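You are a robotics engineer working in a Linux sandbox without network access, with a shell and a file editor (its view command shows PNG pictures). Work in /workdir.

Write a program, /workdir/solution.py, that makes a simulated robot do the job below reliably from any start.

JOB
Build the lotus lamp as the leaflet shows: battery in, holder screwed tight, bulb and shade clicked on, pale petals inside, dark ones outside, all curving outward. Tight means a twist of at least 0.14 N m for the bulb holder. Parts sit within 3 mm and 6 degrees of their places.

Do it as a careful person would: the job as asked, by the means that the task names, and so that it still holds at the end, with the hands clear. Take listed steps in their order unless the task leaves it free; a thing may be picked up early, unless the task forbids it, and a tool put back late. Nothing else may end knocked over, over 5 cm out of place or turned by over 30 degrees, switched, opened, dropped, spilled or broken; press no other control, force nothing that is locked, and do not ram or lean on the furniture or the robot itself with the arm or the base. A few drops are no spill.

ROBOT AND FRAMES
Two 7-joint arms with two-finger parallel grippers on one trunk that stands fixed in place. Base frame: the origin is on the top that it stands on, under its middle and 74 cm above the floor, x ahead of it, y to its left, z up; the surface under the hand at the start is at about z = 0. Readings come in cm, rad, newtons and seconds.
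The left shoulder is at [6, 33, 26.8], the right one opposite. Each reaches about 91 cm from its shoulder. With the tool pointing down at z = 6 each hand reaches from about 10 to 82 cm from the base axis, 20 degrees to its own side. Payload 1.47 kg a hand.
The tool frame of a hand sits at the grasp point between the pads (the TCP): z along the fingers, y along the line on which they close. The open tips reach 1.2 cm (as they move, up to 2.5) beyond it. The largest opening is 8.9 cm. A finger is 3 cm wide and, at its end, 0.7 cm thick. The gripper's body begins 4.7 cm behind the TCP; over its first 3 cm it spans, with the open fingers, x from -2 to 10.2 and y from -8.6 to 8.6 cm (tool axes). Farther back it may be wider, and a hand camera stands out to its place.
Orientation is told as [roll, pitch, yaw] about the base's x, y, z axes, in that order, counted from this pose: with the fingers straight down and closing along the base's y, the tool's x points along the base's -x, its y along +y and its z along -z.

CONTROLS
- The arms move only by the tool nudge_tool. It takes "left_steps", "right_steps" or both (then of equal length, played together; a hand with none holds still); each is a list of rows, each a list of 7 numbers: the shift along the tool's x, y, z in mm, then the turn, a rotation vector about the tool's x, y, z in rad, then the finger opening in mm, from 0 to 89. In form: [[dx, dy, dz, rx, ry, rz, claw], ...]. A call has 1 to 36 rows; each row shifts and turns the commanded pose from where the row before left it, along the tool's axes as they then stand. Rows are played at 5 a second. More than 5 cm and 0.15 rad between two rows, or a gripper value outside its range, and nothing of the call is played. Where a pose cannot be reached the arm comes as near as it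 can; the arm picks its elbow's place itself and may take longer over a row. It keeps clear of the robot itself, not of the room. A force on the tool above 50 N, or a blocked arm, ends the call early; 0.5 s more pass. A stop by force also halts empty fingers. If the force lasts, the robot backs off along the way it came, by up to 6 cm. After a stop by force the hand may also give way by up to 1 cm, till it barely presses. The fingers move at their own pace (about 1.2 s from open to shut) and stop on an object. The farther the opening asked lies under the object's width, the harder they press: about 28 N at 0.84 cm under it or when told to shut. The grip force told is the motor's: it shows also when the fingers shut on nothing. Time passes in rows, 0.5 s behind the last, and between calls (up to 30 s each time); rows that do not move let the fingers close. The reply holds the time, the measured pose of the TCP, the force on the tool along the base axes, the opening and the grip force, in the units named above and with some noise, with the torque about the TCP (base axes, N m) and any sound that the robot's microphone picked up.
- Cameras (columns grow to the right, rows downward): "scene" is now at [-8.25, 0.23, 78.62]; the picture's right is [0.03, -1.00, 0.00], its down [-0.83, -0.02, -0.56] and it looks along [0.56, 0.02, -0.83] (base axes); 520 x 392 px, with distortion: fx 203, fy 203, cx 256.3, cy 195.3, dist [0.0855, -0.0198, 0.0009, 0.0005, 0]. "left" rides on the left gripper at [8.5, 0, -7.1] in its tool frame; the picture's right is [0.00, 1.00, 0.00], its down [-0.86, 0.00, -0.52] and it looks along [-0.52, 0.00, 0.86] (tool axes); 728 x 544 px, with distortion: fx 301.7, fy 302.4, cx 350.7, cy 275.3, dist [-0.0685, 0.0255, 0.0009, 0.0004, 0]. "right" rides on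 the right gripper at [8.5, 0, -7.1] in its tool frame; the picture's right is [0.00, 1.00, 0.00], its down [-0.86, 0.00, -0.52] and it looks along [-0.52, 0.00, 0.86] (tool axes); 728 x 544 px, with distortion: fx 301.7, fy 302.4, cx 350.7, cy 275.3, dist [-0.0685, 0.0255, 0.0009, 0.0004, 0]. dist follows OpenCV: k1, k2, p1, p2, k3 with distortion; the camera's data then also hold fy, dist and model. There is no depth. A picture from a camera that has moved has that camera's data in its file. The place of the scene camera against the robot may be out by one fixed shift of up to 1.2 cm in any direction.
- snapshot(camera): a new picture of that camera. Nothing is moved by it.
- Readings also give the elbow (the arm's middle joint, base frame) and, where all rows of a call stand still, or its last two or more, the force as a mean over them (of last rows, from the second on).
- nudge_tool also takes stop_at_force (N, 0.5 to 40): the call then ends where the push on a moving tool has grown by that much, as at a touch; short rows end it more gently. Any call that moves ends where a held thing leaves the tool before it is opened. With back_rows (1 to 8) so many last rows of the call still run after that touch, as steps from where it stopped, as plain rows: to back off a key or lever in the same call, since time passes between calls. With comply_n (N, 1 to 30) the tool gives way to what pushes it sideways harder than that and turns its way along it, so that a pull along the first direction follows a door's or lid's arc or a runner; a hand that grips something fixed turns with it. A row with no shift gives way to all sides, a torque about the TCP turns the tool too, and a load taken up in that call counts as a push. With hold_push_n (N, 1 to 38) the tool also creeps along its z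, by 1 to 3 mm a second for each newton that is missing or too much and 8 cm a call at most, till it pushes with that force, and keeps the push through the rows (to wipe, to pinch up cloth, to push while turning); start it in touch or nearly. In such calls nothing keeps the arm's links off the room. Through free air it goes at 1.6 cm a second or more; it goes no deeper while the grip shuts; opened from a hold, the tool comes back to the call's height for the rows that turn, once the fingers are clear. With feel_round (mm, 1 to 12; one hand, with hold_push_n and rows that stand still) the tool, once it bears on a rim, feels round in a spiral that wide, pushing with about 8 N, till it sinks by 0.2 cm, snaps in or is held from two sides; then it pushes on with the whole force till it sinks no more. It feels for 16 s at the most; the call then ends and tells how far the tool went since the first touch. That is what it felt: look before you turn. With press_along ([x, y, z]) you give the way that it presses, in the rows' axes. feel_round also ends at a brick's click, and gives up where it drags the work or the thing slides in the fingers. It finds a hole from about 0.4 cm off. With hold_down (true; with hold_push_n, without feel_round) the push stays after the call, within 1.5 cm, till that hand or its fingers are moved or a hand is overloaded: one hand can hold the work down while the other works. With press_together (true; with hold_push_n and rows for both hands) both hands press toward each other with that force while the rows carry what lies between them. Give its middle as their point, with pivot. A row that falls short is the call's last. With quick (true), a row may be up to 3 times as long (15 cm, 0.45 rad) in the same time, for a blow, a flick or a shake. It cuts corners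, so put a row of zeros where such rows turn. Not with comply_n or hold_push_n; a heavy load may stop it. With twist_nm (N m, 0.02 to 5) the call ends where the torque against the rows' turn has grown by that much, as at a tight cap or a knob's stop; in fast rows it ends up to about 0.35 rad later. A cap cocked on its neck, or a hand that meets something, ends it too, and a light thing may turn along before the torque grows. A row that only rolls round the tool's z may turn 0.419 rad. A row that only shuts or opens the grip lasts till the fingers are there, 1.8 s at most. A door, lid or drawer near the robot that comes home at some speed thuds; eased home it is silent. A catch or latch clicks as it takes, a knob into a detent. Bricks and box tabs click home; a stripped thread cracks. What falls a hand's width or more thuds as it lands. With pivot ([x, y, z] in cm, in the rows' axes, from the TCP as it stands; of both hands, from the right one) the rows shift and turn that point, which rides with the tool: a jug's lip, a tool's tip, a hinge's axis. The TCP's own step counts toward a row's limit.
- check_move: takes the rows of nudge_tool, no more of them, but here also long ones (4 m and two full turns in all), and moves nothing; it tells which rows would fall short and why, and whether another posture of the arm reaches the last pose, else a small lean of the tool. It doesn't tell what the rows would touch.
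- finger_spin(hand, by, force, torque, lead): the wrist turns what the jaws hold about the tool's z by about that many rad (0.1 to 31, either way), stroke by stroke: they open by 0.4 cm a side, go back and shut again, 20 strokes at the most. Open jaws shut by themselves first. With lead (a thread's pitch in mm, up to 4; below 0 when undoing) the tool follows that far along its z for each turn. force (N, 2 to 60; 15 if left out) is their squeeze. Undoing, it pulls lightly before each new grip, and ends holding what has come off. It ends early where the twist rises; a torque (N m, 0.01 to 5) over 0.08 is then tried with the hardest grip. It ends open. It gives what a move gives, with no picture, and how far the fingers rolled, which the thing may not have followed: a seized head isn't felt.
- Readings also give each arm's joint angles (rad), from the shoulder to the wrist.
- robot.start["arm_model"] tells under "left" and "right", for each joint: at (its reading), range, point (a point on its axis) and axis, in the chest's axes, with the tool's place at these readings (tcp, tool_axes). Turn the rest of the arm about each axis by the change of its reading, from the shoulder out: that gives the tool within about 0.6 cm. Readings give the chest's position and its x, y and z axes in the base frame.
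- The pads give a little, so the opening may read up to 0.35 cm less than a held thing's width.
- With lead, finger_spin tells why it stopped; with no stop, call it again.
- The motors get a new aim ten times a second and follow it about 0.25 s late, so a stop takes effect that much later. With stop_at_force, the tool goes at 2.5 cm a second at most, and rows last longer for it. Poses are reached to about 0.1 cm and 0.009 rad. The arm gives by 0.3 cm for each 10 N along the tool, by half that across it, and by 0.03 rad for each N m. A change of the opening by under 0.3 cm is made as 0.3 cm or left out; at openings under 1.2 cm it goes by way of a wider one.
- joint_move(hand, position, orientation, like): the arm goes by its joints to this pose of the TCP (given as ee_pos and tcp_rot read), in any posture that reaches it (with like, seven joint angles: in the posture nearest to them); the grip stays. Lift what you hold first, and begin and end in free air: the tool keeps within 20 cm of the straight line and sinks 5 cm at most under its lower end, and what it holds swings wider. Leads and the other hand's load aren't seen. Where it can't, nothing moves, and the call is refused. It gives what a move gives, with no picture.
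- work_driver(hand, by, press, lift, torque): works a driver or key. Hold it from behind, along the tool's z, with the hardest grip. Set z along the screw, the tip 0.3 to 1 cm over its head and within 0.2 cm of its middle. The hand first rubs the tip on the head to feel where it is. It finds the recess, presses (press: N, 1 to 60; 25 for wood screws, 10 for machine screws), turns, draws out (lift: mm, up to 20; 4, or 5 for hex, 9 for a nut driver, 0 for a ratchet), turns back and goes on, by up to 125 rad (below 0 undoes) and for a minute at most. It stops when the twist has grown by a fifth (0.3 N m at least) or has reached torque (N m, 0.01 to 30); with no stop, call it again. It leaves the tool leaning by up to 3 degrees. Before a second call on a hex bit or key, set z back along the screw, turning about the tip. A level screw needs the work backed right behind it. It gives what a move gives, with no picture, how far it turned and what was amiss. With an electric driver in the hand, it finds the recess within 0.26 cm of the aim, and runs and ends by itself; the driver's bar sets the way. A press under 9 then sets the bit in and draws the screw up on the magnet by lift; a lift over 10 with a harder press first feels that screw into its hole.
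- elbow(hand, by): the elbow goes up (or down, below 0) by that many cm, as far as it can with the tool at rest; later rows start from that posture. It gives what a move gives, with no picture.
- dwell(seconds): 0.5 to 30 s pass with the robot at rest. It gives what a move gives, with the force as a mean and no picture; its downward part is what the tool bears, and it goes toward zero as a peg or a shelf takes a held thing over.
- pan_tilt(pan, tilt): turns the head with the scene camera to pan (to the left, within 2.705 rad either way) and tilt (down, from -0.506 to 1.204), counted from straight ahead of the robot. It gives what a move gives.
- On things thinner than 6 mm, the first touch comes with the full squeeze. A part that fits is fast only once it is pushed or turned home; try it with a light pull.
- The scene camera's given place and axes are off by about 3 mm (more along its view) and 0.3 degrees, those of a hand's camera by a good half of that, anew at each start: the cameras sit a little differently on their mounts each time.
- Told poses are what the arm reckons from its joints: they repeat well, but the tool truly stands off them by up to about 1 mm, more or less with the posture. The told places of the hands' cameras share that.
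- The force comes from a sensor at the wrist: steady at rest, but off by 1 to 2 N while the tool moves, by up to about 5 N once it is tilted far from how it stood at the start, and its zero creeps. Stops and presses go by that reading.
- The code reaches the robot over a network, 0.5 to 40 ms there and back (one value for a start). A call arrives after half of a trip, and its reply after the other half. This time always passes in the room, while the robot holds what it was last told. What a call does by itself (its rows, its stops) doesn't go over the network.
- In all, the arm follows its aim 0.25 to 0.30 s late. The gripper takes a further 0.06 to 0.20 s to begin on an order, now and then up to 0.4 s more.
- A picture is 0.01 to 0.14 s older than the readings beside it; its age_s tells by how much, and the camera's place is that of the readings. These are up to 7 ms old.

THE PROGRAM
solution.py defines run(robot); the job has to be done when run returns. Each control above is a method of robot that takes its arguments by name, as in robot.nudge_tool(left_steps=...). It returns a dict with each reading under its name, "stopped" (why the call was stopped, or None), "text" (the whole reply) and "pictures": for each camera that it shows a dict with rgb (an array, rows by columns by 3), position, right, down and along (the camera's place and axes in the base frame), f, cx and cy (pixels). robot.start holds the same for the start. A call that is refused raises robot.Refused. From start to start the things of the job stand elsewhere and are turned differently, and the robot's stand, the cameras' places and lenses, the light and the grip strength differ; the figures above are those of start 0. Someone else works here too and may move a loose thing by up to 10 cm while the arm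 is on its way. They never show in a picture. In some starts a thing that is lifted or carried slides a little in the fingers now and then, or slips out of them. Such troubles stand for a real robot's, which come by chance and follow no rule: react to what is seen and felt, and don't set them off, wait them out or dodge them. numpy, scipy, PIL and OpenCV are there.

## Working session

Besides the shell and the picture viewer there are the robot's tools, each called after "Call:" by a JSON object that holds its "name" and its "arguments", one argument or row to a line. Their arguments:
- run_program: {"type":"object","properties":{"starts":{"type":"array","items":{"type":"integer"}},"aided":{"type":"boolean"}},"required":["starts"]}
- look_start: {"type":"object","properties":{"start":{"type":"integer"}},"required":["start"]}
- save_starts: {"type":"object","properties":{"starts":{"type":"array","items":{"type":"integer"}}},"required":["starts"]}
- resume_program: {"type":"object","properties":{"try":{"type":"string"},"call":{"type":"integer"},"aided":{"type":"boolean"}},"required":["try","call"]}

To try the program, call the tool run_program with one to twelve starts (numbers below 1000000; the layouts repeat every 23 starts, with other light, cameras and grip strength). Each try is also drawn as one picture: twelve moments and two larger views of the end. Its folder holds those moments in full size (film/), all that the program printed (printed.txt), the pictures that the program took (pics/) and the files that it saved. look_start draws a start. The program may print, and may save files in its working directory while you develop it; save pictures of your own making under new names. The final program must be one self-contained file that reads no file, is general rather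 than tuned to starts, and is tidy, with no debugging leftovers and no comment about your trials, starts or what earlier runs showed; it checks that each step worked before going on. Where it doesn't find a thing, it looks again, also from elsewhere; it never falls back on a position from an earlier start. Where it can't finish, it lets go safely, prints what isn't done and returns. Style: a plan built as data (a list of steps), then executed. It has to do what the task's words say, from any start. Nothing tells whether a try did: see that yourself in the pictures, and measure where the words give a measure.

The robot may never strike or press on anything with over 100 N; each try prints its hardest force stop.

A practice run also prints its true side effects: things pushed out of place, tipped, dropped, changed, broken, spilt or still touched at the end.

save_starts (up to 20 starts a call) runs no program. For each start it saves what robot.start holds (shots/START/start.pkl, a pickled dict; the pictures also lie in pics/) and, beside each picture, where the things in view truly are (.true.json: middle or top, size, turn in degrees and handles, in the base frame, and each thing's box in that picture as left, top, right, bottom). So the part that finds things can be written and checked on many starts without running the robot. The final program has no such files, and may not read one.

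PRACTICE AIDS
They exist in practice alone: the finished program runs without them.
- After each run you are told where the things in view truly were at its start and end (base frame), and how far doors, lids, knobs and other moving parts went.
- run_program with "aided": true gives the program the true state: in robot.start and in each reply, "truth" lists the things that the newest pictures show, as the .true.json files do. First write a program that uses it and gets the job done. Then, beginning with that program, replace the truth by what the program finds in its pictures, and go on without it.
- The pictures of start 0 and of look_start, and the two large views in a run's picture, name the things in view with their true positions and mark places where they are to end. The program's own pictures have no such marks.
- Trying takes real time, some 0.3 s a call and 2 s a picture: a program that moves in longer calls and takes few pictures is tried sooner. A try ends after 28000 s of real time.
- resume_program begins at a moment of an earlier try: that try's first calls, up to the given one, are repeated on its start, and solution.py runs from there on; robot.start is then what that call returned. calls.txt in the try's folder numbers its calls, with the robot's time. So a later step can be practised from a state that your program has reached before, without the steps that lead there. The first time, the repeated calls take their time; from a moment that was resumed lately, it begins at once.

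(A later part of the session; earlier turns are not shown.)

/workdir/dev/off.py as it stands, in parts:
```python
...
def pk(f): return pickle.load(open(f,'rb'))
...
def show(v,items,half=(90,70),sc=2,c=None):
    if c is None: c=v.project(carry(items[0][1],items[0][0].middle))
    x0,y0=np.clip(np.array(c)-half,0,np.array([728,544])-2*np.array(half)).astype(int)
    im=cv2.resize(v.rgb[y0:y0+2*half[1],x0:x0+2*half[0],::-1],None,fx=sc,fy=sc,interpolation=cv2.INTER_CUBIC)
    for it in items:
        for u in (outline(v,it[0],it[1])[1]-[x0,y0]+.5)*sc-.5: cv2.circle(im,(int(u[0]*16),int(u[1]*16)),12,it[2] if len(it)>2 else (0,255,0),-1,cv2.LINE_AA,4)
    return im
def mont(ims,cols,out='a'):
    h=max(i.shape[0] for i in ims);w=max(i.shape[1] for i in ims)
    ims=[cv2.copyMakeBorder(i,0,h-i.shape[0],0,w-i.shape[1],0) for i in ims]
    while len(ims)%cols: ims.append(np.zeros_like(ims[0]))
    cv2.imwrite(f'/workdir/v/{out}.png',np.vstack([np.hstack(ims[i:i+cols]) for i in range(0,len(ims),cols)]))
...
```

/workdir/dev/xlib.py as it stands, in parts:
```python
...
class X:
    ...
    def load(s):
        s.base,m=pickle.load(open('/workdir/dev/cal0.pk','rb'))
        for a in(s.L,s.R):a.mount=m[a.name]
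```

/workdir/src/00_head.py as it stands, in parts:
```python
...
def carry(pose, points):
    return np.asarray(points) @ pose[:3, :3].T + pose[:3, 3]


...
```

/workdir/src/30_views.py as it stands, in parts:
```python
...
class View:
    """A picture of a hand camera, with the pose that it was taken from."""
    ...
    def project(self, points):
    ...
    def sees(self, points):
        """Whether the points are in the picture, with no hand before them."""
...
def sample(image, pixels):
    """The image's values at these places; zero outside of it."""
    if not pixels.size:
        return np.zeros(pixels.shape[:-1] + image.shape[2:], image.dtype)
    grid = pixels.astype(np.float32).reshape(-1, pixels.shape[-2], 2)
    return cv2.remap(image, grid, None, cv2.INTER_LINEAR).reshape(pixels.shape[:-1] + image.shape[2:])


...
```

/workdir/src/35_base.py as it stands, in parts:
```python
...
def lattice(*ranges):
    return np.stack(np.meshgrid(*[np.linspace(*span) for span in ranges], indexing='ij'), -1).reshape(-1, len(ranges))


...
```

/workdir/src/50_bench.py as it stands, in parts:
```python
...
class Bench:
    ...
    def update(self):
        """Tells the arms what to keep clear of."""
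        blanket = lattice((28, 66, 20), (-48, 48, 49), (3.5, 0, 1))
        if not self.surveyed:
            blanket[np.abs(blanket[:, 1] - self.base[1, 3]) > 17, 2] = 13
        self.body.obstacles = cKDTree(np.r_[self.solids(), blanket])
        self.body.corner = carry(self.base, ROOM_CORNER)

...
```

Call:
{"name": "run_program", "arguments": {
  "starts": [1,4,7,12,13,19],
  "aided": true
}}

```text
start 1: the program ran to its end; ended at 62 s after 54 calls; force stops 0; side effects: none; picture: runs/021_start1/film.png
truly, at the start (base frame, cm): battery pack middle [48.2, -42.4, 1.5], turned -3.0 degrees; pale lamp petal middle [52.4, -10.4, 1.4], turned -139.0 degrees; pale lamp petal middle [38.4, -10.8, 1.4], turned -141.0 degrees; pale lamp petal middle [47.5, -22.2, 1.4], turned -10.0 degrees; pale lamp petal middle [61.9, -5.7, 1.4], turned -151.0 degrees; pale lamp petal middle [27.1, -25.3, 1.0], turned -14.0 degrees; pale lamp petal middle [58.5, -31.7, 1.4], turned -117.0 degrees; pale lamp petal middle [47.5, -30.4, 1.4], turned 87.0 degrees; pale lamp petal middle [62.8, -20.0, 1.4], turned 166.0 degrees; dark lamp petal middle [42.2, 45.5, 1.0], turned -27.0 degrees; dark lamp petal middle [50.1, 30.0, 7.1], turned 90.0 degrees; dark lamp petal middle [32.0, 44.6, 1.1], turned -19.0 degrees; dark lamp petal middle [48.7, 41.7, 1.7], turned 87.0 degrees; dark lamp petal middle [31.0, 32.5, 1.6], turned -23.0 degrees; dark lamp petal middle [39.7, 26.1, 2.3], turned 164.0 degrees; dark lamp petal middle [31.4, 20.1, 3.4], turned 60.0 degrees
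truly, at the end (base frame, cm): battery pack middle [48.2, -42.4, 1.5], turned -3.0 degrees; pale lamp petal middle [52.4, -10.4, 1.4], turned -139.0 degrees; pale lamp petal middle [38.4, -10.8, 1.4], turned -141.0 degrees; pale lamp petal middle [47.5, -22.2, 1.4], turned -10.0 degrees; pale lamp petal middle [61.9, -5.7, 1.4], turned -151.0 degrees; pale lamp petal middle [27.1, -25.3, 1.0], turned -14.0 degrees; pale lamp petal middle [58.5, -31.7, 1.4], turned -117.0 degrees; pale lamp petal middle [47.5, -30.4, 1.4], turned 87.0 degrees; pale lamp petal middle [62.8, -20.0, 1.4], turned 166.0 degrees; dark lamp petal middle [42.2, 45.5, 1.0], turned -27.0 degrees; dark lamp petal middle [50.1, 30.0, 7.1], turned 90.0 degrees; dark lamp petal middle [32.0, 44.6, 1.1], turned -19.0 degrees; dark lamp petal middle [48.7, 41.7, 1.7], turned 87.0 degrees; dark lamp petal middle [31.0, 32.5, 1.6], turned -23.0 degrees; dark lamp petal middle [39.7, 26.1, 2.3], turned 164.0 degrees; dark lamp petal middle [31.4, 20.1, 3.4], turned 60.0 degrees

start 4: the program ran to its end; ended at 59 s after 54 calls; force stops 0; side effects: none; picture: runs/021_start4/film.png
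truly, at the start (base frame, cm): battery pack middle [37.4, -34.1, 2.6], turned -101.0 degrees; pale lamp petal middle [54.6, -15.4, 1.9], turned -119.0 degrees; pale lamp petal middle [48.4, -12.5, 1.5], turned 179.0 degrees; pale lamp petal middle [30.8, -32.5, 1.4], turned 177.0 degrees; pale lamp petal middle [59.7, 12.3, 1.4], turned 59.0 degrees; pale lamp petal middle [46.7, -38.4, 1.0], turned 173.0 degrees; pale lamp petal middle [34.7, -11.3, 1.4], turned 161.0 degrees; pale lamp petal middle [60.5, -14.7, 1.4], turned -157.0 degrees; pale lamp petal middle [42.5, -15.2, 2.3], turned 60.0 degrees; dark lamp petal middle [55.5, 21.8, 3.0], turned 102.0 degrees; dark lamp petal middle [51.4, 26.7, 3.5], turned -158.0 degrees; dark lamp petal middle [32.4, 44.5, 1.1], turned -75.0 degrees; dark lamp petal middle [37.8, 14.7, 1.6], turned 141.0 degrees; dark lamp petal middle [62.7, 44.4, 1.1], turned -12.0 degrees; dark lamp petal middle [41.8, 38.0, 7.1], turned 90.0 degrees; dark lamp petal middle [46.4, 42.4, 1.6], turned 84.0 degrees
truly, at the end (base frame, cm): battery pack middle [37.4, -34.1, 2.6], turned -101.0 degrees; pale lamp petal middle [54.6, -15.4, 1.9], turned -119.0 degrees; pale lamp petal middle [48.4, -12.5, 1.5], turned 179.0 degrees; pale lamp petal middle [30.8, -32.5, 1.4], turned 177.0 degrees; pale lamp petal middle [59.7, 12.3, 1.4], turned 59.0 degrees; pale lamp petal middle [46.7, -38.4, 1.0], turned 173.0 degrees; pale lamp petal middle [34.7, -11.3, 1.4], turned 161.0 degrees; pale lamp petal middle [60.5, -14.7, 1.4], turned -157.0 degrees; pale lamp petal middle [42.5, -15.2, 2.3], turned 60.0 degrees; dark lamp petal middle [55.5, 21.8, 3.0], turned 102.0 degrees; dark lamp petal middle [51.4, 26.7, 3.5], turned -158.0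 degrees; dark lamp petal middle [32.4, 44.5, 1.1], turned -75.0 degrees; dark lamp petal middle [37.8, 14.7, 1.6], turned 141.0 degrees; dark lamp petal middle [62.7, 44.4, 1.1], turned -12.0 degrees; dark lamp petal middle [41.8, 38.0, 7.1], turned 90.0 degrees; dark lamp petal middle [46.4, 42.4, 1.6], turned 84.0 degrees

start 7: the program ran to its end; ended at 57 s after 52 calls; force stops 0; side effects: none; picture: runs/021_start7/film.png
truly, at the start (base frame, cm): battery pack middle [57.1, -27.5, 2.6], turned -154.0 degrees; pale lamp petal middle [61.9, -5.6, 1.4], turned 21.0 degrees; pale lamp petal middle [42.4, -35.9, 1.9], turned -52.0 degrees; pale lamp petal middle [62.8, -33.7, 1.4], turned -5.0 degrees; pale lamp petal middle [48.7, -24.9, 2.1], turned 30.0 degrees; pale lamp petal middle [35.9, -43.8, 1.3], turned 69.0 degrees; pale lamp petal middle [27.4, -33.5, 1.0], turned -168.0 degrees; pale lamp petal middle [38.0, -29.2, 2.2], turned -23.0 degrees; pale lamp petal middle [49.7, -16.0, 1.4], turned 86.0 degrees; dark lamp petal middle [48.3, 16.6, 3.3], turned 40.0 degrees; dark lamp petal middle [50.1, 25.0, 7.1], turned 90.0 degrees; dark lamp petal middle [60.3, 39.5, 1.2], turned -53.0 degrees; dark lamp petal middle [41.9, 17.0, 7.1], turned 90.0 degrees; dark lamp petal middle [44.6, 26.0, 3.4], turned -128.0 degrees; dark lamp petal middle [40.7, 32.8, 2.5], turned 166.0 degrees; dark lamp petal middle [33.7, 17.0, 7.1], turned 90.0 degrees
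truly, at the end (base frame, cm): battery pack middle [57.1, -27.5, 2.6], turned -154.0 degrees; pale lamp petal middle [61.9, -5.6, 1.4], turned 21.0 degrees; pale lamp petal middle [42.4, -35.9, 1.9], turned -52.0 degrees; pale lamp petal middle [62.8, -33.7, 1.4], turned -5.0 degrees; pale lamp petal middle [48.7, -24.9, 2.1], turned 30.0 degrees; pale lamp petal middle [35.9, -43.8, 1.3], turned 69.0 degrees; pale lamp petal middle [27.4, -33.5, 1.0], turned -168.0 degrees; pale lamp petal middle [38.0, -29.2, 2.2], turned -23.0 degrees; pale lamp petal middle [49.7, -16.0, 1.4], turned 86.0 degrees; dark lamp petal middle [48.3, 16.6, 3.3], turned 40.0 degrees; dark lamp petal middle [50.1, 25.0, 7.1], turned 90.0 degrees; dark lamp petal middle [60.3, 39.5, 1.2], turned -53.0 degrees; dark lamp petal middle [41.9, 17.0, 7.1], turned 90.0 degrees; dark lamp petal middle [44.6, 26.0, 3.4], turned -128.0 degrees; dark lamp petal middle [40.7, 32.8, 2.5], turned 166.0 degrees; dark lamp petal middle [33.7, 17.0, 7.1], turned 90.0 degrees

start 12: the program ran to its end; ended at 59 s after 54 calls; force stops 0; side effects: none; picture: runs/021_start12/film.png
truly, at the start (base frame, cm): battery pack middle [40.7, -32.9, 2.6], turned -43.0 degrees; pale lamp petal middle [39.8, -11.9, 1.5], turned 57.0 degrees; pale lamp petal middle [41.3, -23.1, 2.1], turned 148.0 degrees; pale lamp petal middle [47.8, -36.5, 1.2], turned -20.0 degrees; pale lamp petal middle [51.1, -10.6, 1.4], turned -95.0 degrees; pale lamp petal middle [59.1, -3.3, 1.4], turned 115.0 degrees; pale lamp petal middle [27.5, -28.6, 1.2], turned -123.0 degrees; pale lamp petal middle [30.3, -24.5, 1.6], turned 92.0 degrees; pale lamp petal middle [55.3, -40.0, 0.9], turned -88.0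 degrees; dark lamp petal middle [59.3, 12.3, 1.5], turned 106.0 degrees; dark lamp petal middle [52.4, 12.1, 2.3], turned -175.0 degrees; dark lamp petal middle [60.0, 46.6, 1.0], turned -34.0 degrees; dark lamp petal middle [54.1, 26.3, 2.7], turned -151.0 degrees; dark lamp petal middle [41.9, 30.0, 7.1], turned 90.0 degrees; dark lamp petal middle [41.1, 36.7, 2.5], turned 132.0 degrees; dark lamp petal middle [38.0, 19.8, 2.6], turned -45.0 degrees
truly, at the end (base frame, cm): battery pack middle [40.7, -32.9, 2.6], turned -43.0 degrees; pale lamp petal middle [39.8, -11.9, 1.5], turned 57.0 degrees; pale lamp petal middle [41.3, -23.1, 2.1], turned 148.0 degrees; pale lamp petal middle [47.8, -36.5, 1.2], turned -20.0 degrees; pale lamp petal middle [51.1, -10.6, 1.4], turned -95.0 degrees; pale lamp petal middle [59.1, -3.3, 1.4], turned 115.0 degrees; pale lamp petal middle [27.5, -28.6, 1.2], turned -123.0 degrees; pale lamp petal middle [30.3, -24.5, 1.6], turned 92.0 degrees; pale lamp petal middle [55.3, -40.0, 0.9], turned -88.0 degrees; dark lamp petal middle [59.3, 12.3, 1.5], turned 106.0 degrees; dark lamp petal middle [52.4, 12.1, 2.3], turned -175.0 degrees; dark lamp petal middle [60.0, 46.6, 1.0], turned -34.0 degrees; dark lamp petal middle [54.1, 26.3, 2.7], turned -151.0 degrees; dark lamp petal middle [41.9, 30.0, 7.1], turned 90.0 degrees; dark lamp petal middle [41.1, 36.7, 2.5], turned 132.0 degrees; dark lamp petal middle [38.0, 19.8, 2.6], turned -45.0 degrees

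start 13: the program ran to its end; ended at 56 s after 54 calls; force stops 0; side effects: none; picture: runs/021_start13/film.png
truly, at the start (base frame, cm): battery pack middle [58.1, 4.4, 2.6], turned -29.0 degrees; pale lamp petal middle [59.9, -9.9, 1.4], turned -44.0 degrees; pale lamp petal middle [55.2, -25.7, 2.3], turned -101.0 degrees; pale lamp petal middle [30.4, -36.6, 1.2], turned 25.0 degrees; pale lamp petal middle [29.0, -21.1, 1.4], turned 105.0 degrees; pale lamp petal middle [39.8, -12.4, 1.4], turned 22.0 degrees; pale lamp petal middle [54.8, -16.5, 2.3], turned 25.0 degrees; pale lamp petal middle [36.4, -34.5, 1.4], turned -157.0 degrees; pale lamp petal middle [27.4, -28.8, 1.1], turned -96.0 degrees; dark lamp petal middle [50.7, 13.2, 3.6], turned 149.0 degrees; dark lamp petal middle [50.0, 30.0, 7.1], turned 90.0 degrees; dark lamp petal middle [35.8, 27.9, 3.2], turned -142.0 degrees; dark lamp petal middle [40.9, 22.4, 3.1], turned 132.0 degrees; dark lamp petal middle [62.9, 9.1, 1.5], turned 160.0 degrees; dark lamp petal middle [47.5, 34.5, 2.4], turned 161.0 degrees; dark lamp petal middle [33.6, 22.0, 7.1], turned 90.0 degrees
truly, at the end (base frame, cm): battery pack middle [58.1, 4.4, 2.6], turned -29.0 degrees; pale lamp petal middle [59.9, -9.9, 1.4], turned -44.0 degrees; pale lamp petal middle [55.2, -25.7, 2.3], turned -101.0 degrees; pale lamp petal middle [30.4, -36.6, 1.2], turned 25.0 degrees; pale lamp petal middle [29.0, -21.1, 1.4], turned 105.0 degrees; pale lamp petal middle [39.8, -12.4, 1.4], turned 22.0 degrees; pale lamp petal middle [54.8, -16.5, 2.3], turned 25.0 degrees; pale lamp petal middle [36.4, -34.5, 1.4], turned -157.0 degrees; pale lamp petal middle [27.4, -28.8, 1.1], turned -96.0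 degrees; dark lamp petal middle [50.7, 13.2, 3.6], turned 149.0 degrees; dark lamp petal middle [50.0, 30.0, 7.1], turned 90.0 degrees; dark lamp petal middle [35.8, 27.9, 3.2], turned -142.0 degrees; dark lamp petal middle [40.9, 22.4, 3.1], turned 132.0 degrees; dark lamp petal middle [62.9, 9.1, 1.5], turned 160.0 degrees; dark lamp petal middle [47.5, 34.5, 2.4], turned 161.0 degrees; dark lamp petal middle [33.6, 22.0, 7.1], turned 90.0 degrees

start 19: the program ran to its end; ended at 58 s after 52 calls; force stops 0; side effects: none; picture: runs/021_start19/film.png
truly, at the start (base frame, cm): battery pack middle [34.1, -47.2, 1.5], turned -177.0 degrees; pale lamp petal middle [57.8, -42.7, 2.1], turned -116.0 degrees; pale lamp petal middle [38.8, -15.9, 2.2], turned 153.0 degrees; pale lamp petal middle [58.5, -10.2, 1.5], turned 106.0 degrees; pale lamp petal middle [42.0, -35.5, 2.2], turned 25.0 degrees; pale lamp petal middle [53.7, -36.0, 2.4], turned -47.0 degrees; pale lamp petal middle [47.8, -34.8, 2.2], turned -84.0 degrees; pale lamp petal middle [53.5, -26.3, 1.9], turned -98.0 degrees; pale lamp petal middle [63.2, -39.8, 1.0], turned -103.0 degrees; dark lamp petal middle [51.8, 8.3, 1.6], turned -156.0 degrees; dark lamp petal middle [35.3, 13.7, 2.5], turned 79.0 degrees; dark lamp petal middle [57.9, 37.1, 1.5], turned -112.0 degrees; dark lamp petal middle [59.1, -5.3, 2.1], turned -176.0 degrees; dark lamp petal middle [59.1, 15.7, 3.4], turned 172.0 degrees; dark lamp petal middle [40.5, 26.3, 2.3], turned 17.0 degrees; dark lamp petal middle [26.9, 29.6, 1.2], turned 11.0 degrees
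truly, at the end (base frame, cm): battery pack middle [34.1, -47.2, 1.5], turned -177.0 degrees; pale lamp petal middle [57.8, -42.7, 2.1], turned -116.0 degrees; pale lamp petal middle [38.8, -15.9, 2.2], turned 153.0 degrees; pale lamp petal middle [58.5, -10.2, 1.5], turned 106.0 degrees; pale lamp petal middle [42.0, -35.5, 2.2], turned 25.0 degrees; pale lamp petal middle [53.7, -36.0, 2.4], turned -47.0 degrees; pale lamp petal middle [47.8, -34.8, 2.2], turned -84.0 degrees; pale lamp petal middle [53.5, -26.3, 1.9], turned -98.0 degrees; pale lamp petal middle [63.2, -39.8, 1.0], turned -103.0 degrees; dark lamp petal middle [51.8, 8.3, 1.6], turned -156.0 degrees; dark lamp petal middle [35.3, 13.7, 2.5], turned 79.0 degrees; dark lamp petal middle [57.9, 37.1, 1.5], turned -112.0 degrees; dark lamp petal middle [59.1, -5.3, 2.1], turned -176.0 degrees; dark lamp petal middle [59.1, 15.7, 3.4], turned 172.0 degrees; dark lamp petal middle [40.5, 26.3, 2.3], turned 17.0 degrees; dark lamp petal middle [26.9, 29.6, 1.2], turned 11.0 degrees
```

```bash
cd /workdir; grep -h RES runs/021_*/log.txt | sed 's/array//g;s/, dtype=float32//g' | cut -c1-200; tail -qn2 runs/021_*/log.txt | cut -c1-40 | tr '\n' ' '
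```

```text
RES base [44.18  2.08 -0.04] [(([-0.07,  0.1 , -0.02]), ([0.01, 0.06, 0.05])), (([-0.11, -0.07, -0.2 ]), ([-0.02, -0.05,  0.14]))]
RES 23 2.421371205 146.052
RES base [44.05  2.   -0.05] [(([-0.07,  0.13,  0.02]), ([-0.01,  0.02, -0.01])), (([-0.13,  0.11, -0.17]), ([-0.01,  0.07,  0.  ]))]
RES 23 2.500690516 145.864
RES base [43.99  2.11 -0.  ] [(([0.06, 0.14, 0.19]), ([-0.01,  0.01, -0.02])), (([ 0.01,  0.03, -0.13]), ([0.03, 0.  , 0.06]))]
RES 23 2.385500106 145.84
RES base [43.92 -3.04 -0.05] [(([ 0.02,  0.2 , -0.12]), ([0.02, 0.05, 0.09])), (([ 0.03, -0.06, -0.11]), ([0.02, 0.02, 0.03]))]
RES 23 2.227199822 145.324
RES base [43.98  2.08 -0.02] [(([ 0.  ,  0.09, -0.09]), ([ 0.  , -0.02,  0.06])), (([-0.15, -0.  , -0.  ]), ([0.02, 0.06, 0.17]))]
RES 23 2.254031706 144.972
RES base [43.99 -2.9  -0.06] [(([-0.05,  0.15,  0.16]), ([0.03, 0.05, 0.17])), (([ 0.02,  0.06, -0.38]), ([ 0.01, -0.03, -0.13]))]
RES 23 2.335234331 146.012
#54 snap left cpu2 RES 23 2.421371205 146.052 #54 snap left cpu2 RES 23 2.500690516 145.864 #54 snap left cpu2 RES 23 2.385500106 145.84 #52 snap left cpu2 RES 23 2.227199822 145.324 #54 snap left cpu2 RES 23 2.254031706 144.972 #52 snap left cpu2 RES 23 2.335234331 146.012 
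```

```bash
cd /workdir/dev && cat >> off.py <<'EOF'
def metas(run):
    out=[]
    with open(f'/workdir/runs/{run}/views.pk','rb') as f:
        while True:
            try: out.append(pickle.load(f))
            except EOFError: return out
def mkview(run,m,off=0):
    v=View.__new__(View);v.__dict__.update(m);v.free=cv2.imdecode(m['png'],0);v.framed=np.zeros_like(v.free);v.framed[5:495,5:-5]=1
    v.rgb=np.ascontiguousarray(cv2.imread(f"/workdir/runs/{run}/pics/{m['n']+1+off:03d}_{m['cam']}.png")[...,::-1]);return v
def survey(run,n=23):
    ms=metas(run)[:n];vs=[mkview(run,m) for m in ms]
    try: base,cal=pk(f'/workdir/runs/{run}/cal.pk')
    except FileNotFoundError: return None,vs,[]
    for v in vs[:6]: v.pose=v.told@cal[v.cam][0];v.tint=cal[v.cam][1]
    tr={}
    for m in ms:
        for t in m['truth'] or []: tr[(t['name'],round(t['centre'][0]),round(t['centre'][1]))]=t
    out=[]
    for t in tr.values():
        if not any(t['name']==o['name'] and np.linalg.norm(np.subtract(t['centre'],o['centre']))<.3 for o in out): out.append(t)
    return base,vs,out
RUNS=[f'021_start{s}' for s in(1,4,7,12,13,19)]
EOF
ls ../runs/021_start1/pics | sed -n '7,12p' | tr '\n' ' '; cat > v1.py <<'EOF'
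from off import *
print([m['n'] for m in metas(RUNS[0])][:4]);ims=[]
for r in RUNS:
    base,vs,tr=survey(r);print(r,len(tr),[(t['name'],t['centre'],t['size'],t.get('tilt')) for t in tr if 'petal' not in t['name']] if r==RUNS[0] else [(t['name'][-6:],t.get('tilt'),t['centre'][2]) for t in tr if 'petal' not in t['name']])
    for t in sorted(tr,key=lambda t:t['name']):
        if 'petal' in t['name'] or 'base' in t['name']:continue
        c=np.array(t['centre']);v=min((v for v in vs[6:] if v.sees(c[None])[0]),key=lambda v:np.linalg.norm(v.place-c));ims.append(show(v,[],(47,40),2,v.project(c)))
mont(ims,8)
EOF
python3 v1.py
```

```text
005_left.json 005_left.png 007_left.json 007_left.png 010_left.json 010_left.png [4, 6, 8, 12][ WARN:0@0.401] global loadsave.cpp:275 findDecoder imread_('/workdir/runs/021_start1/pics/009_left.png'): can't open/read file: check file path/integrity
Traceback (most recent call last):
  File "/workdir/dev/v1.py", line 4, in <module>
    base,vs,tr=survey(r);print(r,len(tr),[(t['name'],t['centre'],t['size'],t.get('tilt')) for t in tr if 'petal' not in t['name']] if r==RUNS[0] else [(t['name'][-6:],t.get('tilt'),t['centre'][2]) for t in tr if 'petal' not in t['name']])
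               ~~~~~~^^^
  File "/workdir/dev/off.py", line 63, in survey
    ms=metas(run)[:n];vs=[mkview(run,m) for m in ms]
                          ~~~~~~^^^^^^^
  File "/workdir/dev/off.py", line 61, in mkview
    v.rgb=np.ascontiguousarray(cv2.imread(f"/workdir/runs/{run}/pics/{m['n']+1+off:03d}_{m['cam']}.png")[...,::-1]);return v
                               ~~~~~~~~~~~~~~~~~~~~~~~~~~~~~~~~~~~~~~~~~~~~~~~~~~~~~~~~~~~~~~~~~~~~~~~~~^^^^^^^^^^
TypeError: 'NoneType' object is not subscriptable
```

View /workdir/v/a.png

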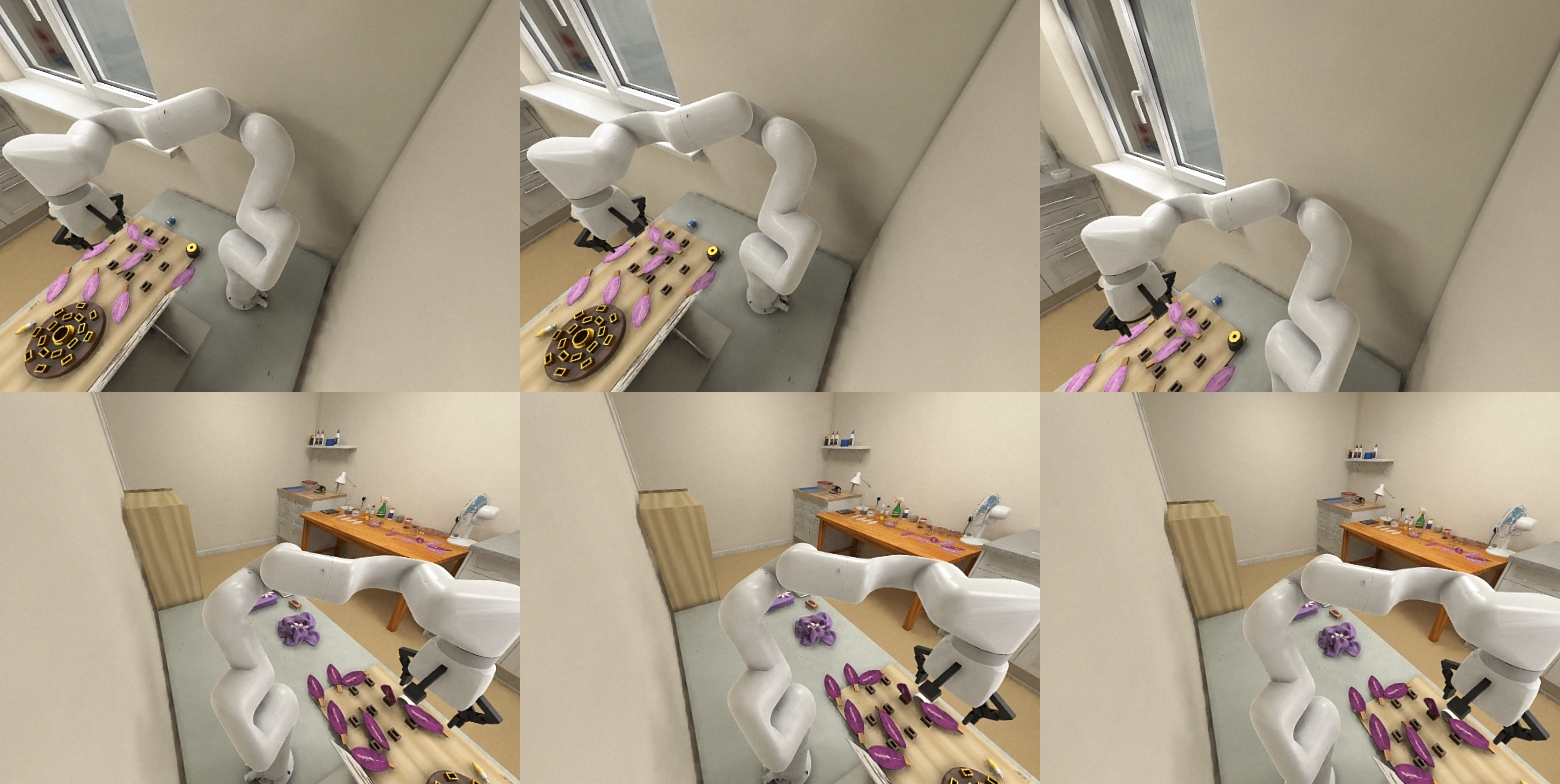

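```bash
cd /workdir/dev && head -c 300 ../runs/021_start1/pics/005_left.json; ls ../runs/021_start1/pics/*.png | wc -l; python3 - <<'EOF'
s=open('off.py').read()
s=s.replace('''    with open(f'/workdir/runs/{run}/views.pk','rb') as f:
        while True:
            try: out.append(pickle.load(f))
            except EOFError: return out
''','''    with open(f'/workdir/runs/{run}/views.pk','rb') as f:
        while True:
            try: out.append(pickle.load(f))
            except Exception: break
    fs=sorted(glob.glob(f'/workdir/runs/{run}/pics/*.json'),key=lambda f:int(f.split('/')[-1].split('_')[0]));fs=[f for f in fs if 'true' not in f and '/000_' not in f]
    i=0
    for m in out:
        for j in range(i,len(fs)):
            if m['cam'] in fs[j][-11:] and np.abs(np.subtract(json.load(open(fs[j]))['position'],m['told'][:3,3])).max()<.02: m['file']=fs[j][:-4]+'png';i=j+1;break
    return out
''').replace('''f"/workdir/runs/{run}/pics/{m['n']+1+off:03d}_{m['cam']}.png"''',"m['file']")
open('off.py','w').write(s)
EOF
python3 v1.py
```

```text
{"position": [44.47, -2.77, 24.73], "right": [-0.9996, -0.0288, 0.0007], "down": [-0.0258, 0.9032, 0.4284], "along": [-0.013, 0.4282, -0.9036], "f": 301.7, "cx": 350.7, "cy": 275.3, "fy": 302.4, "dist": [-0.0685, 0.0255, 0.0009, 0.0004, 0], "model": "radial", "age_s": 0.018}26
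[4, 6, 8, 12]
021_start1 16 [('battery pack', [48.2, -42.4, 1.5], [3.0, 3.0, 3.4], 90)]
021_start4 16 [('y pack', 0, 2.6)]
021_start7 16 [('y pack', 0, 2.6)]
021_start12 16 [('y pack', 0, 2.6)]
021_start13 16 [('y pack', 0, 2.6)]
021_start19 16 [('y pack', 90, 1.5)]
```

```bash
cd /workdir/dev && cat > v1.py <<'EOF'
from off import *
ims=[]
for r in RUNS:
    base,vs,tr=survey(r);g=carry(base,lattice((24,-22,322),(54,-54,756),(2,0,1)));best=np.full(len(g),1e9);im=np.zeros((len(g),3),np.uint8)
    for v in vs[6:]:
        uv=v.project(g).reshape(322,756,2);d=np.linalg.norm(g-v.place,axis=1)+1e3*(sample(v.free,uv).ravel()==0);k=d<best;best[k]=d[k];im[k]=sample(v.rgb,uv).reshape(-1,3)[k]
    ims.append(im.reshape(322,756,3)[...,::-1])
mont(ims,2)
EOF
python3 v1.py
```

```text
(no output)
```

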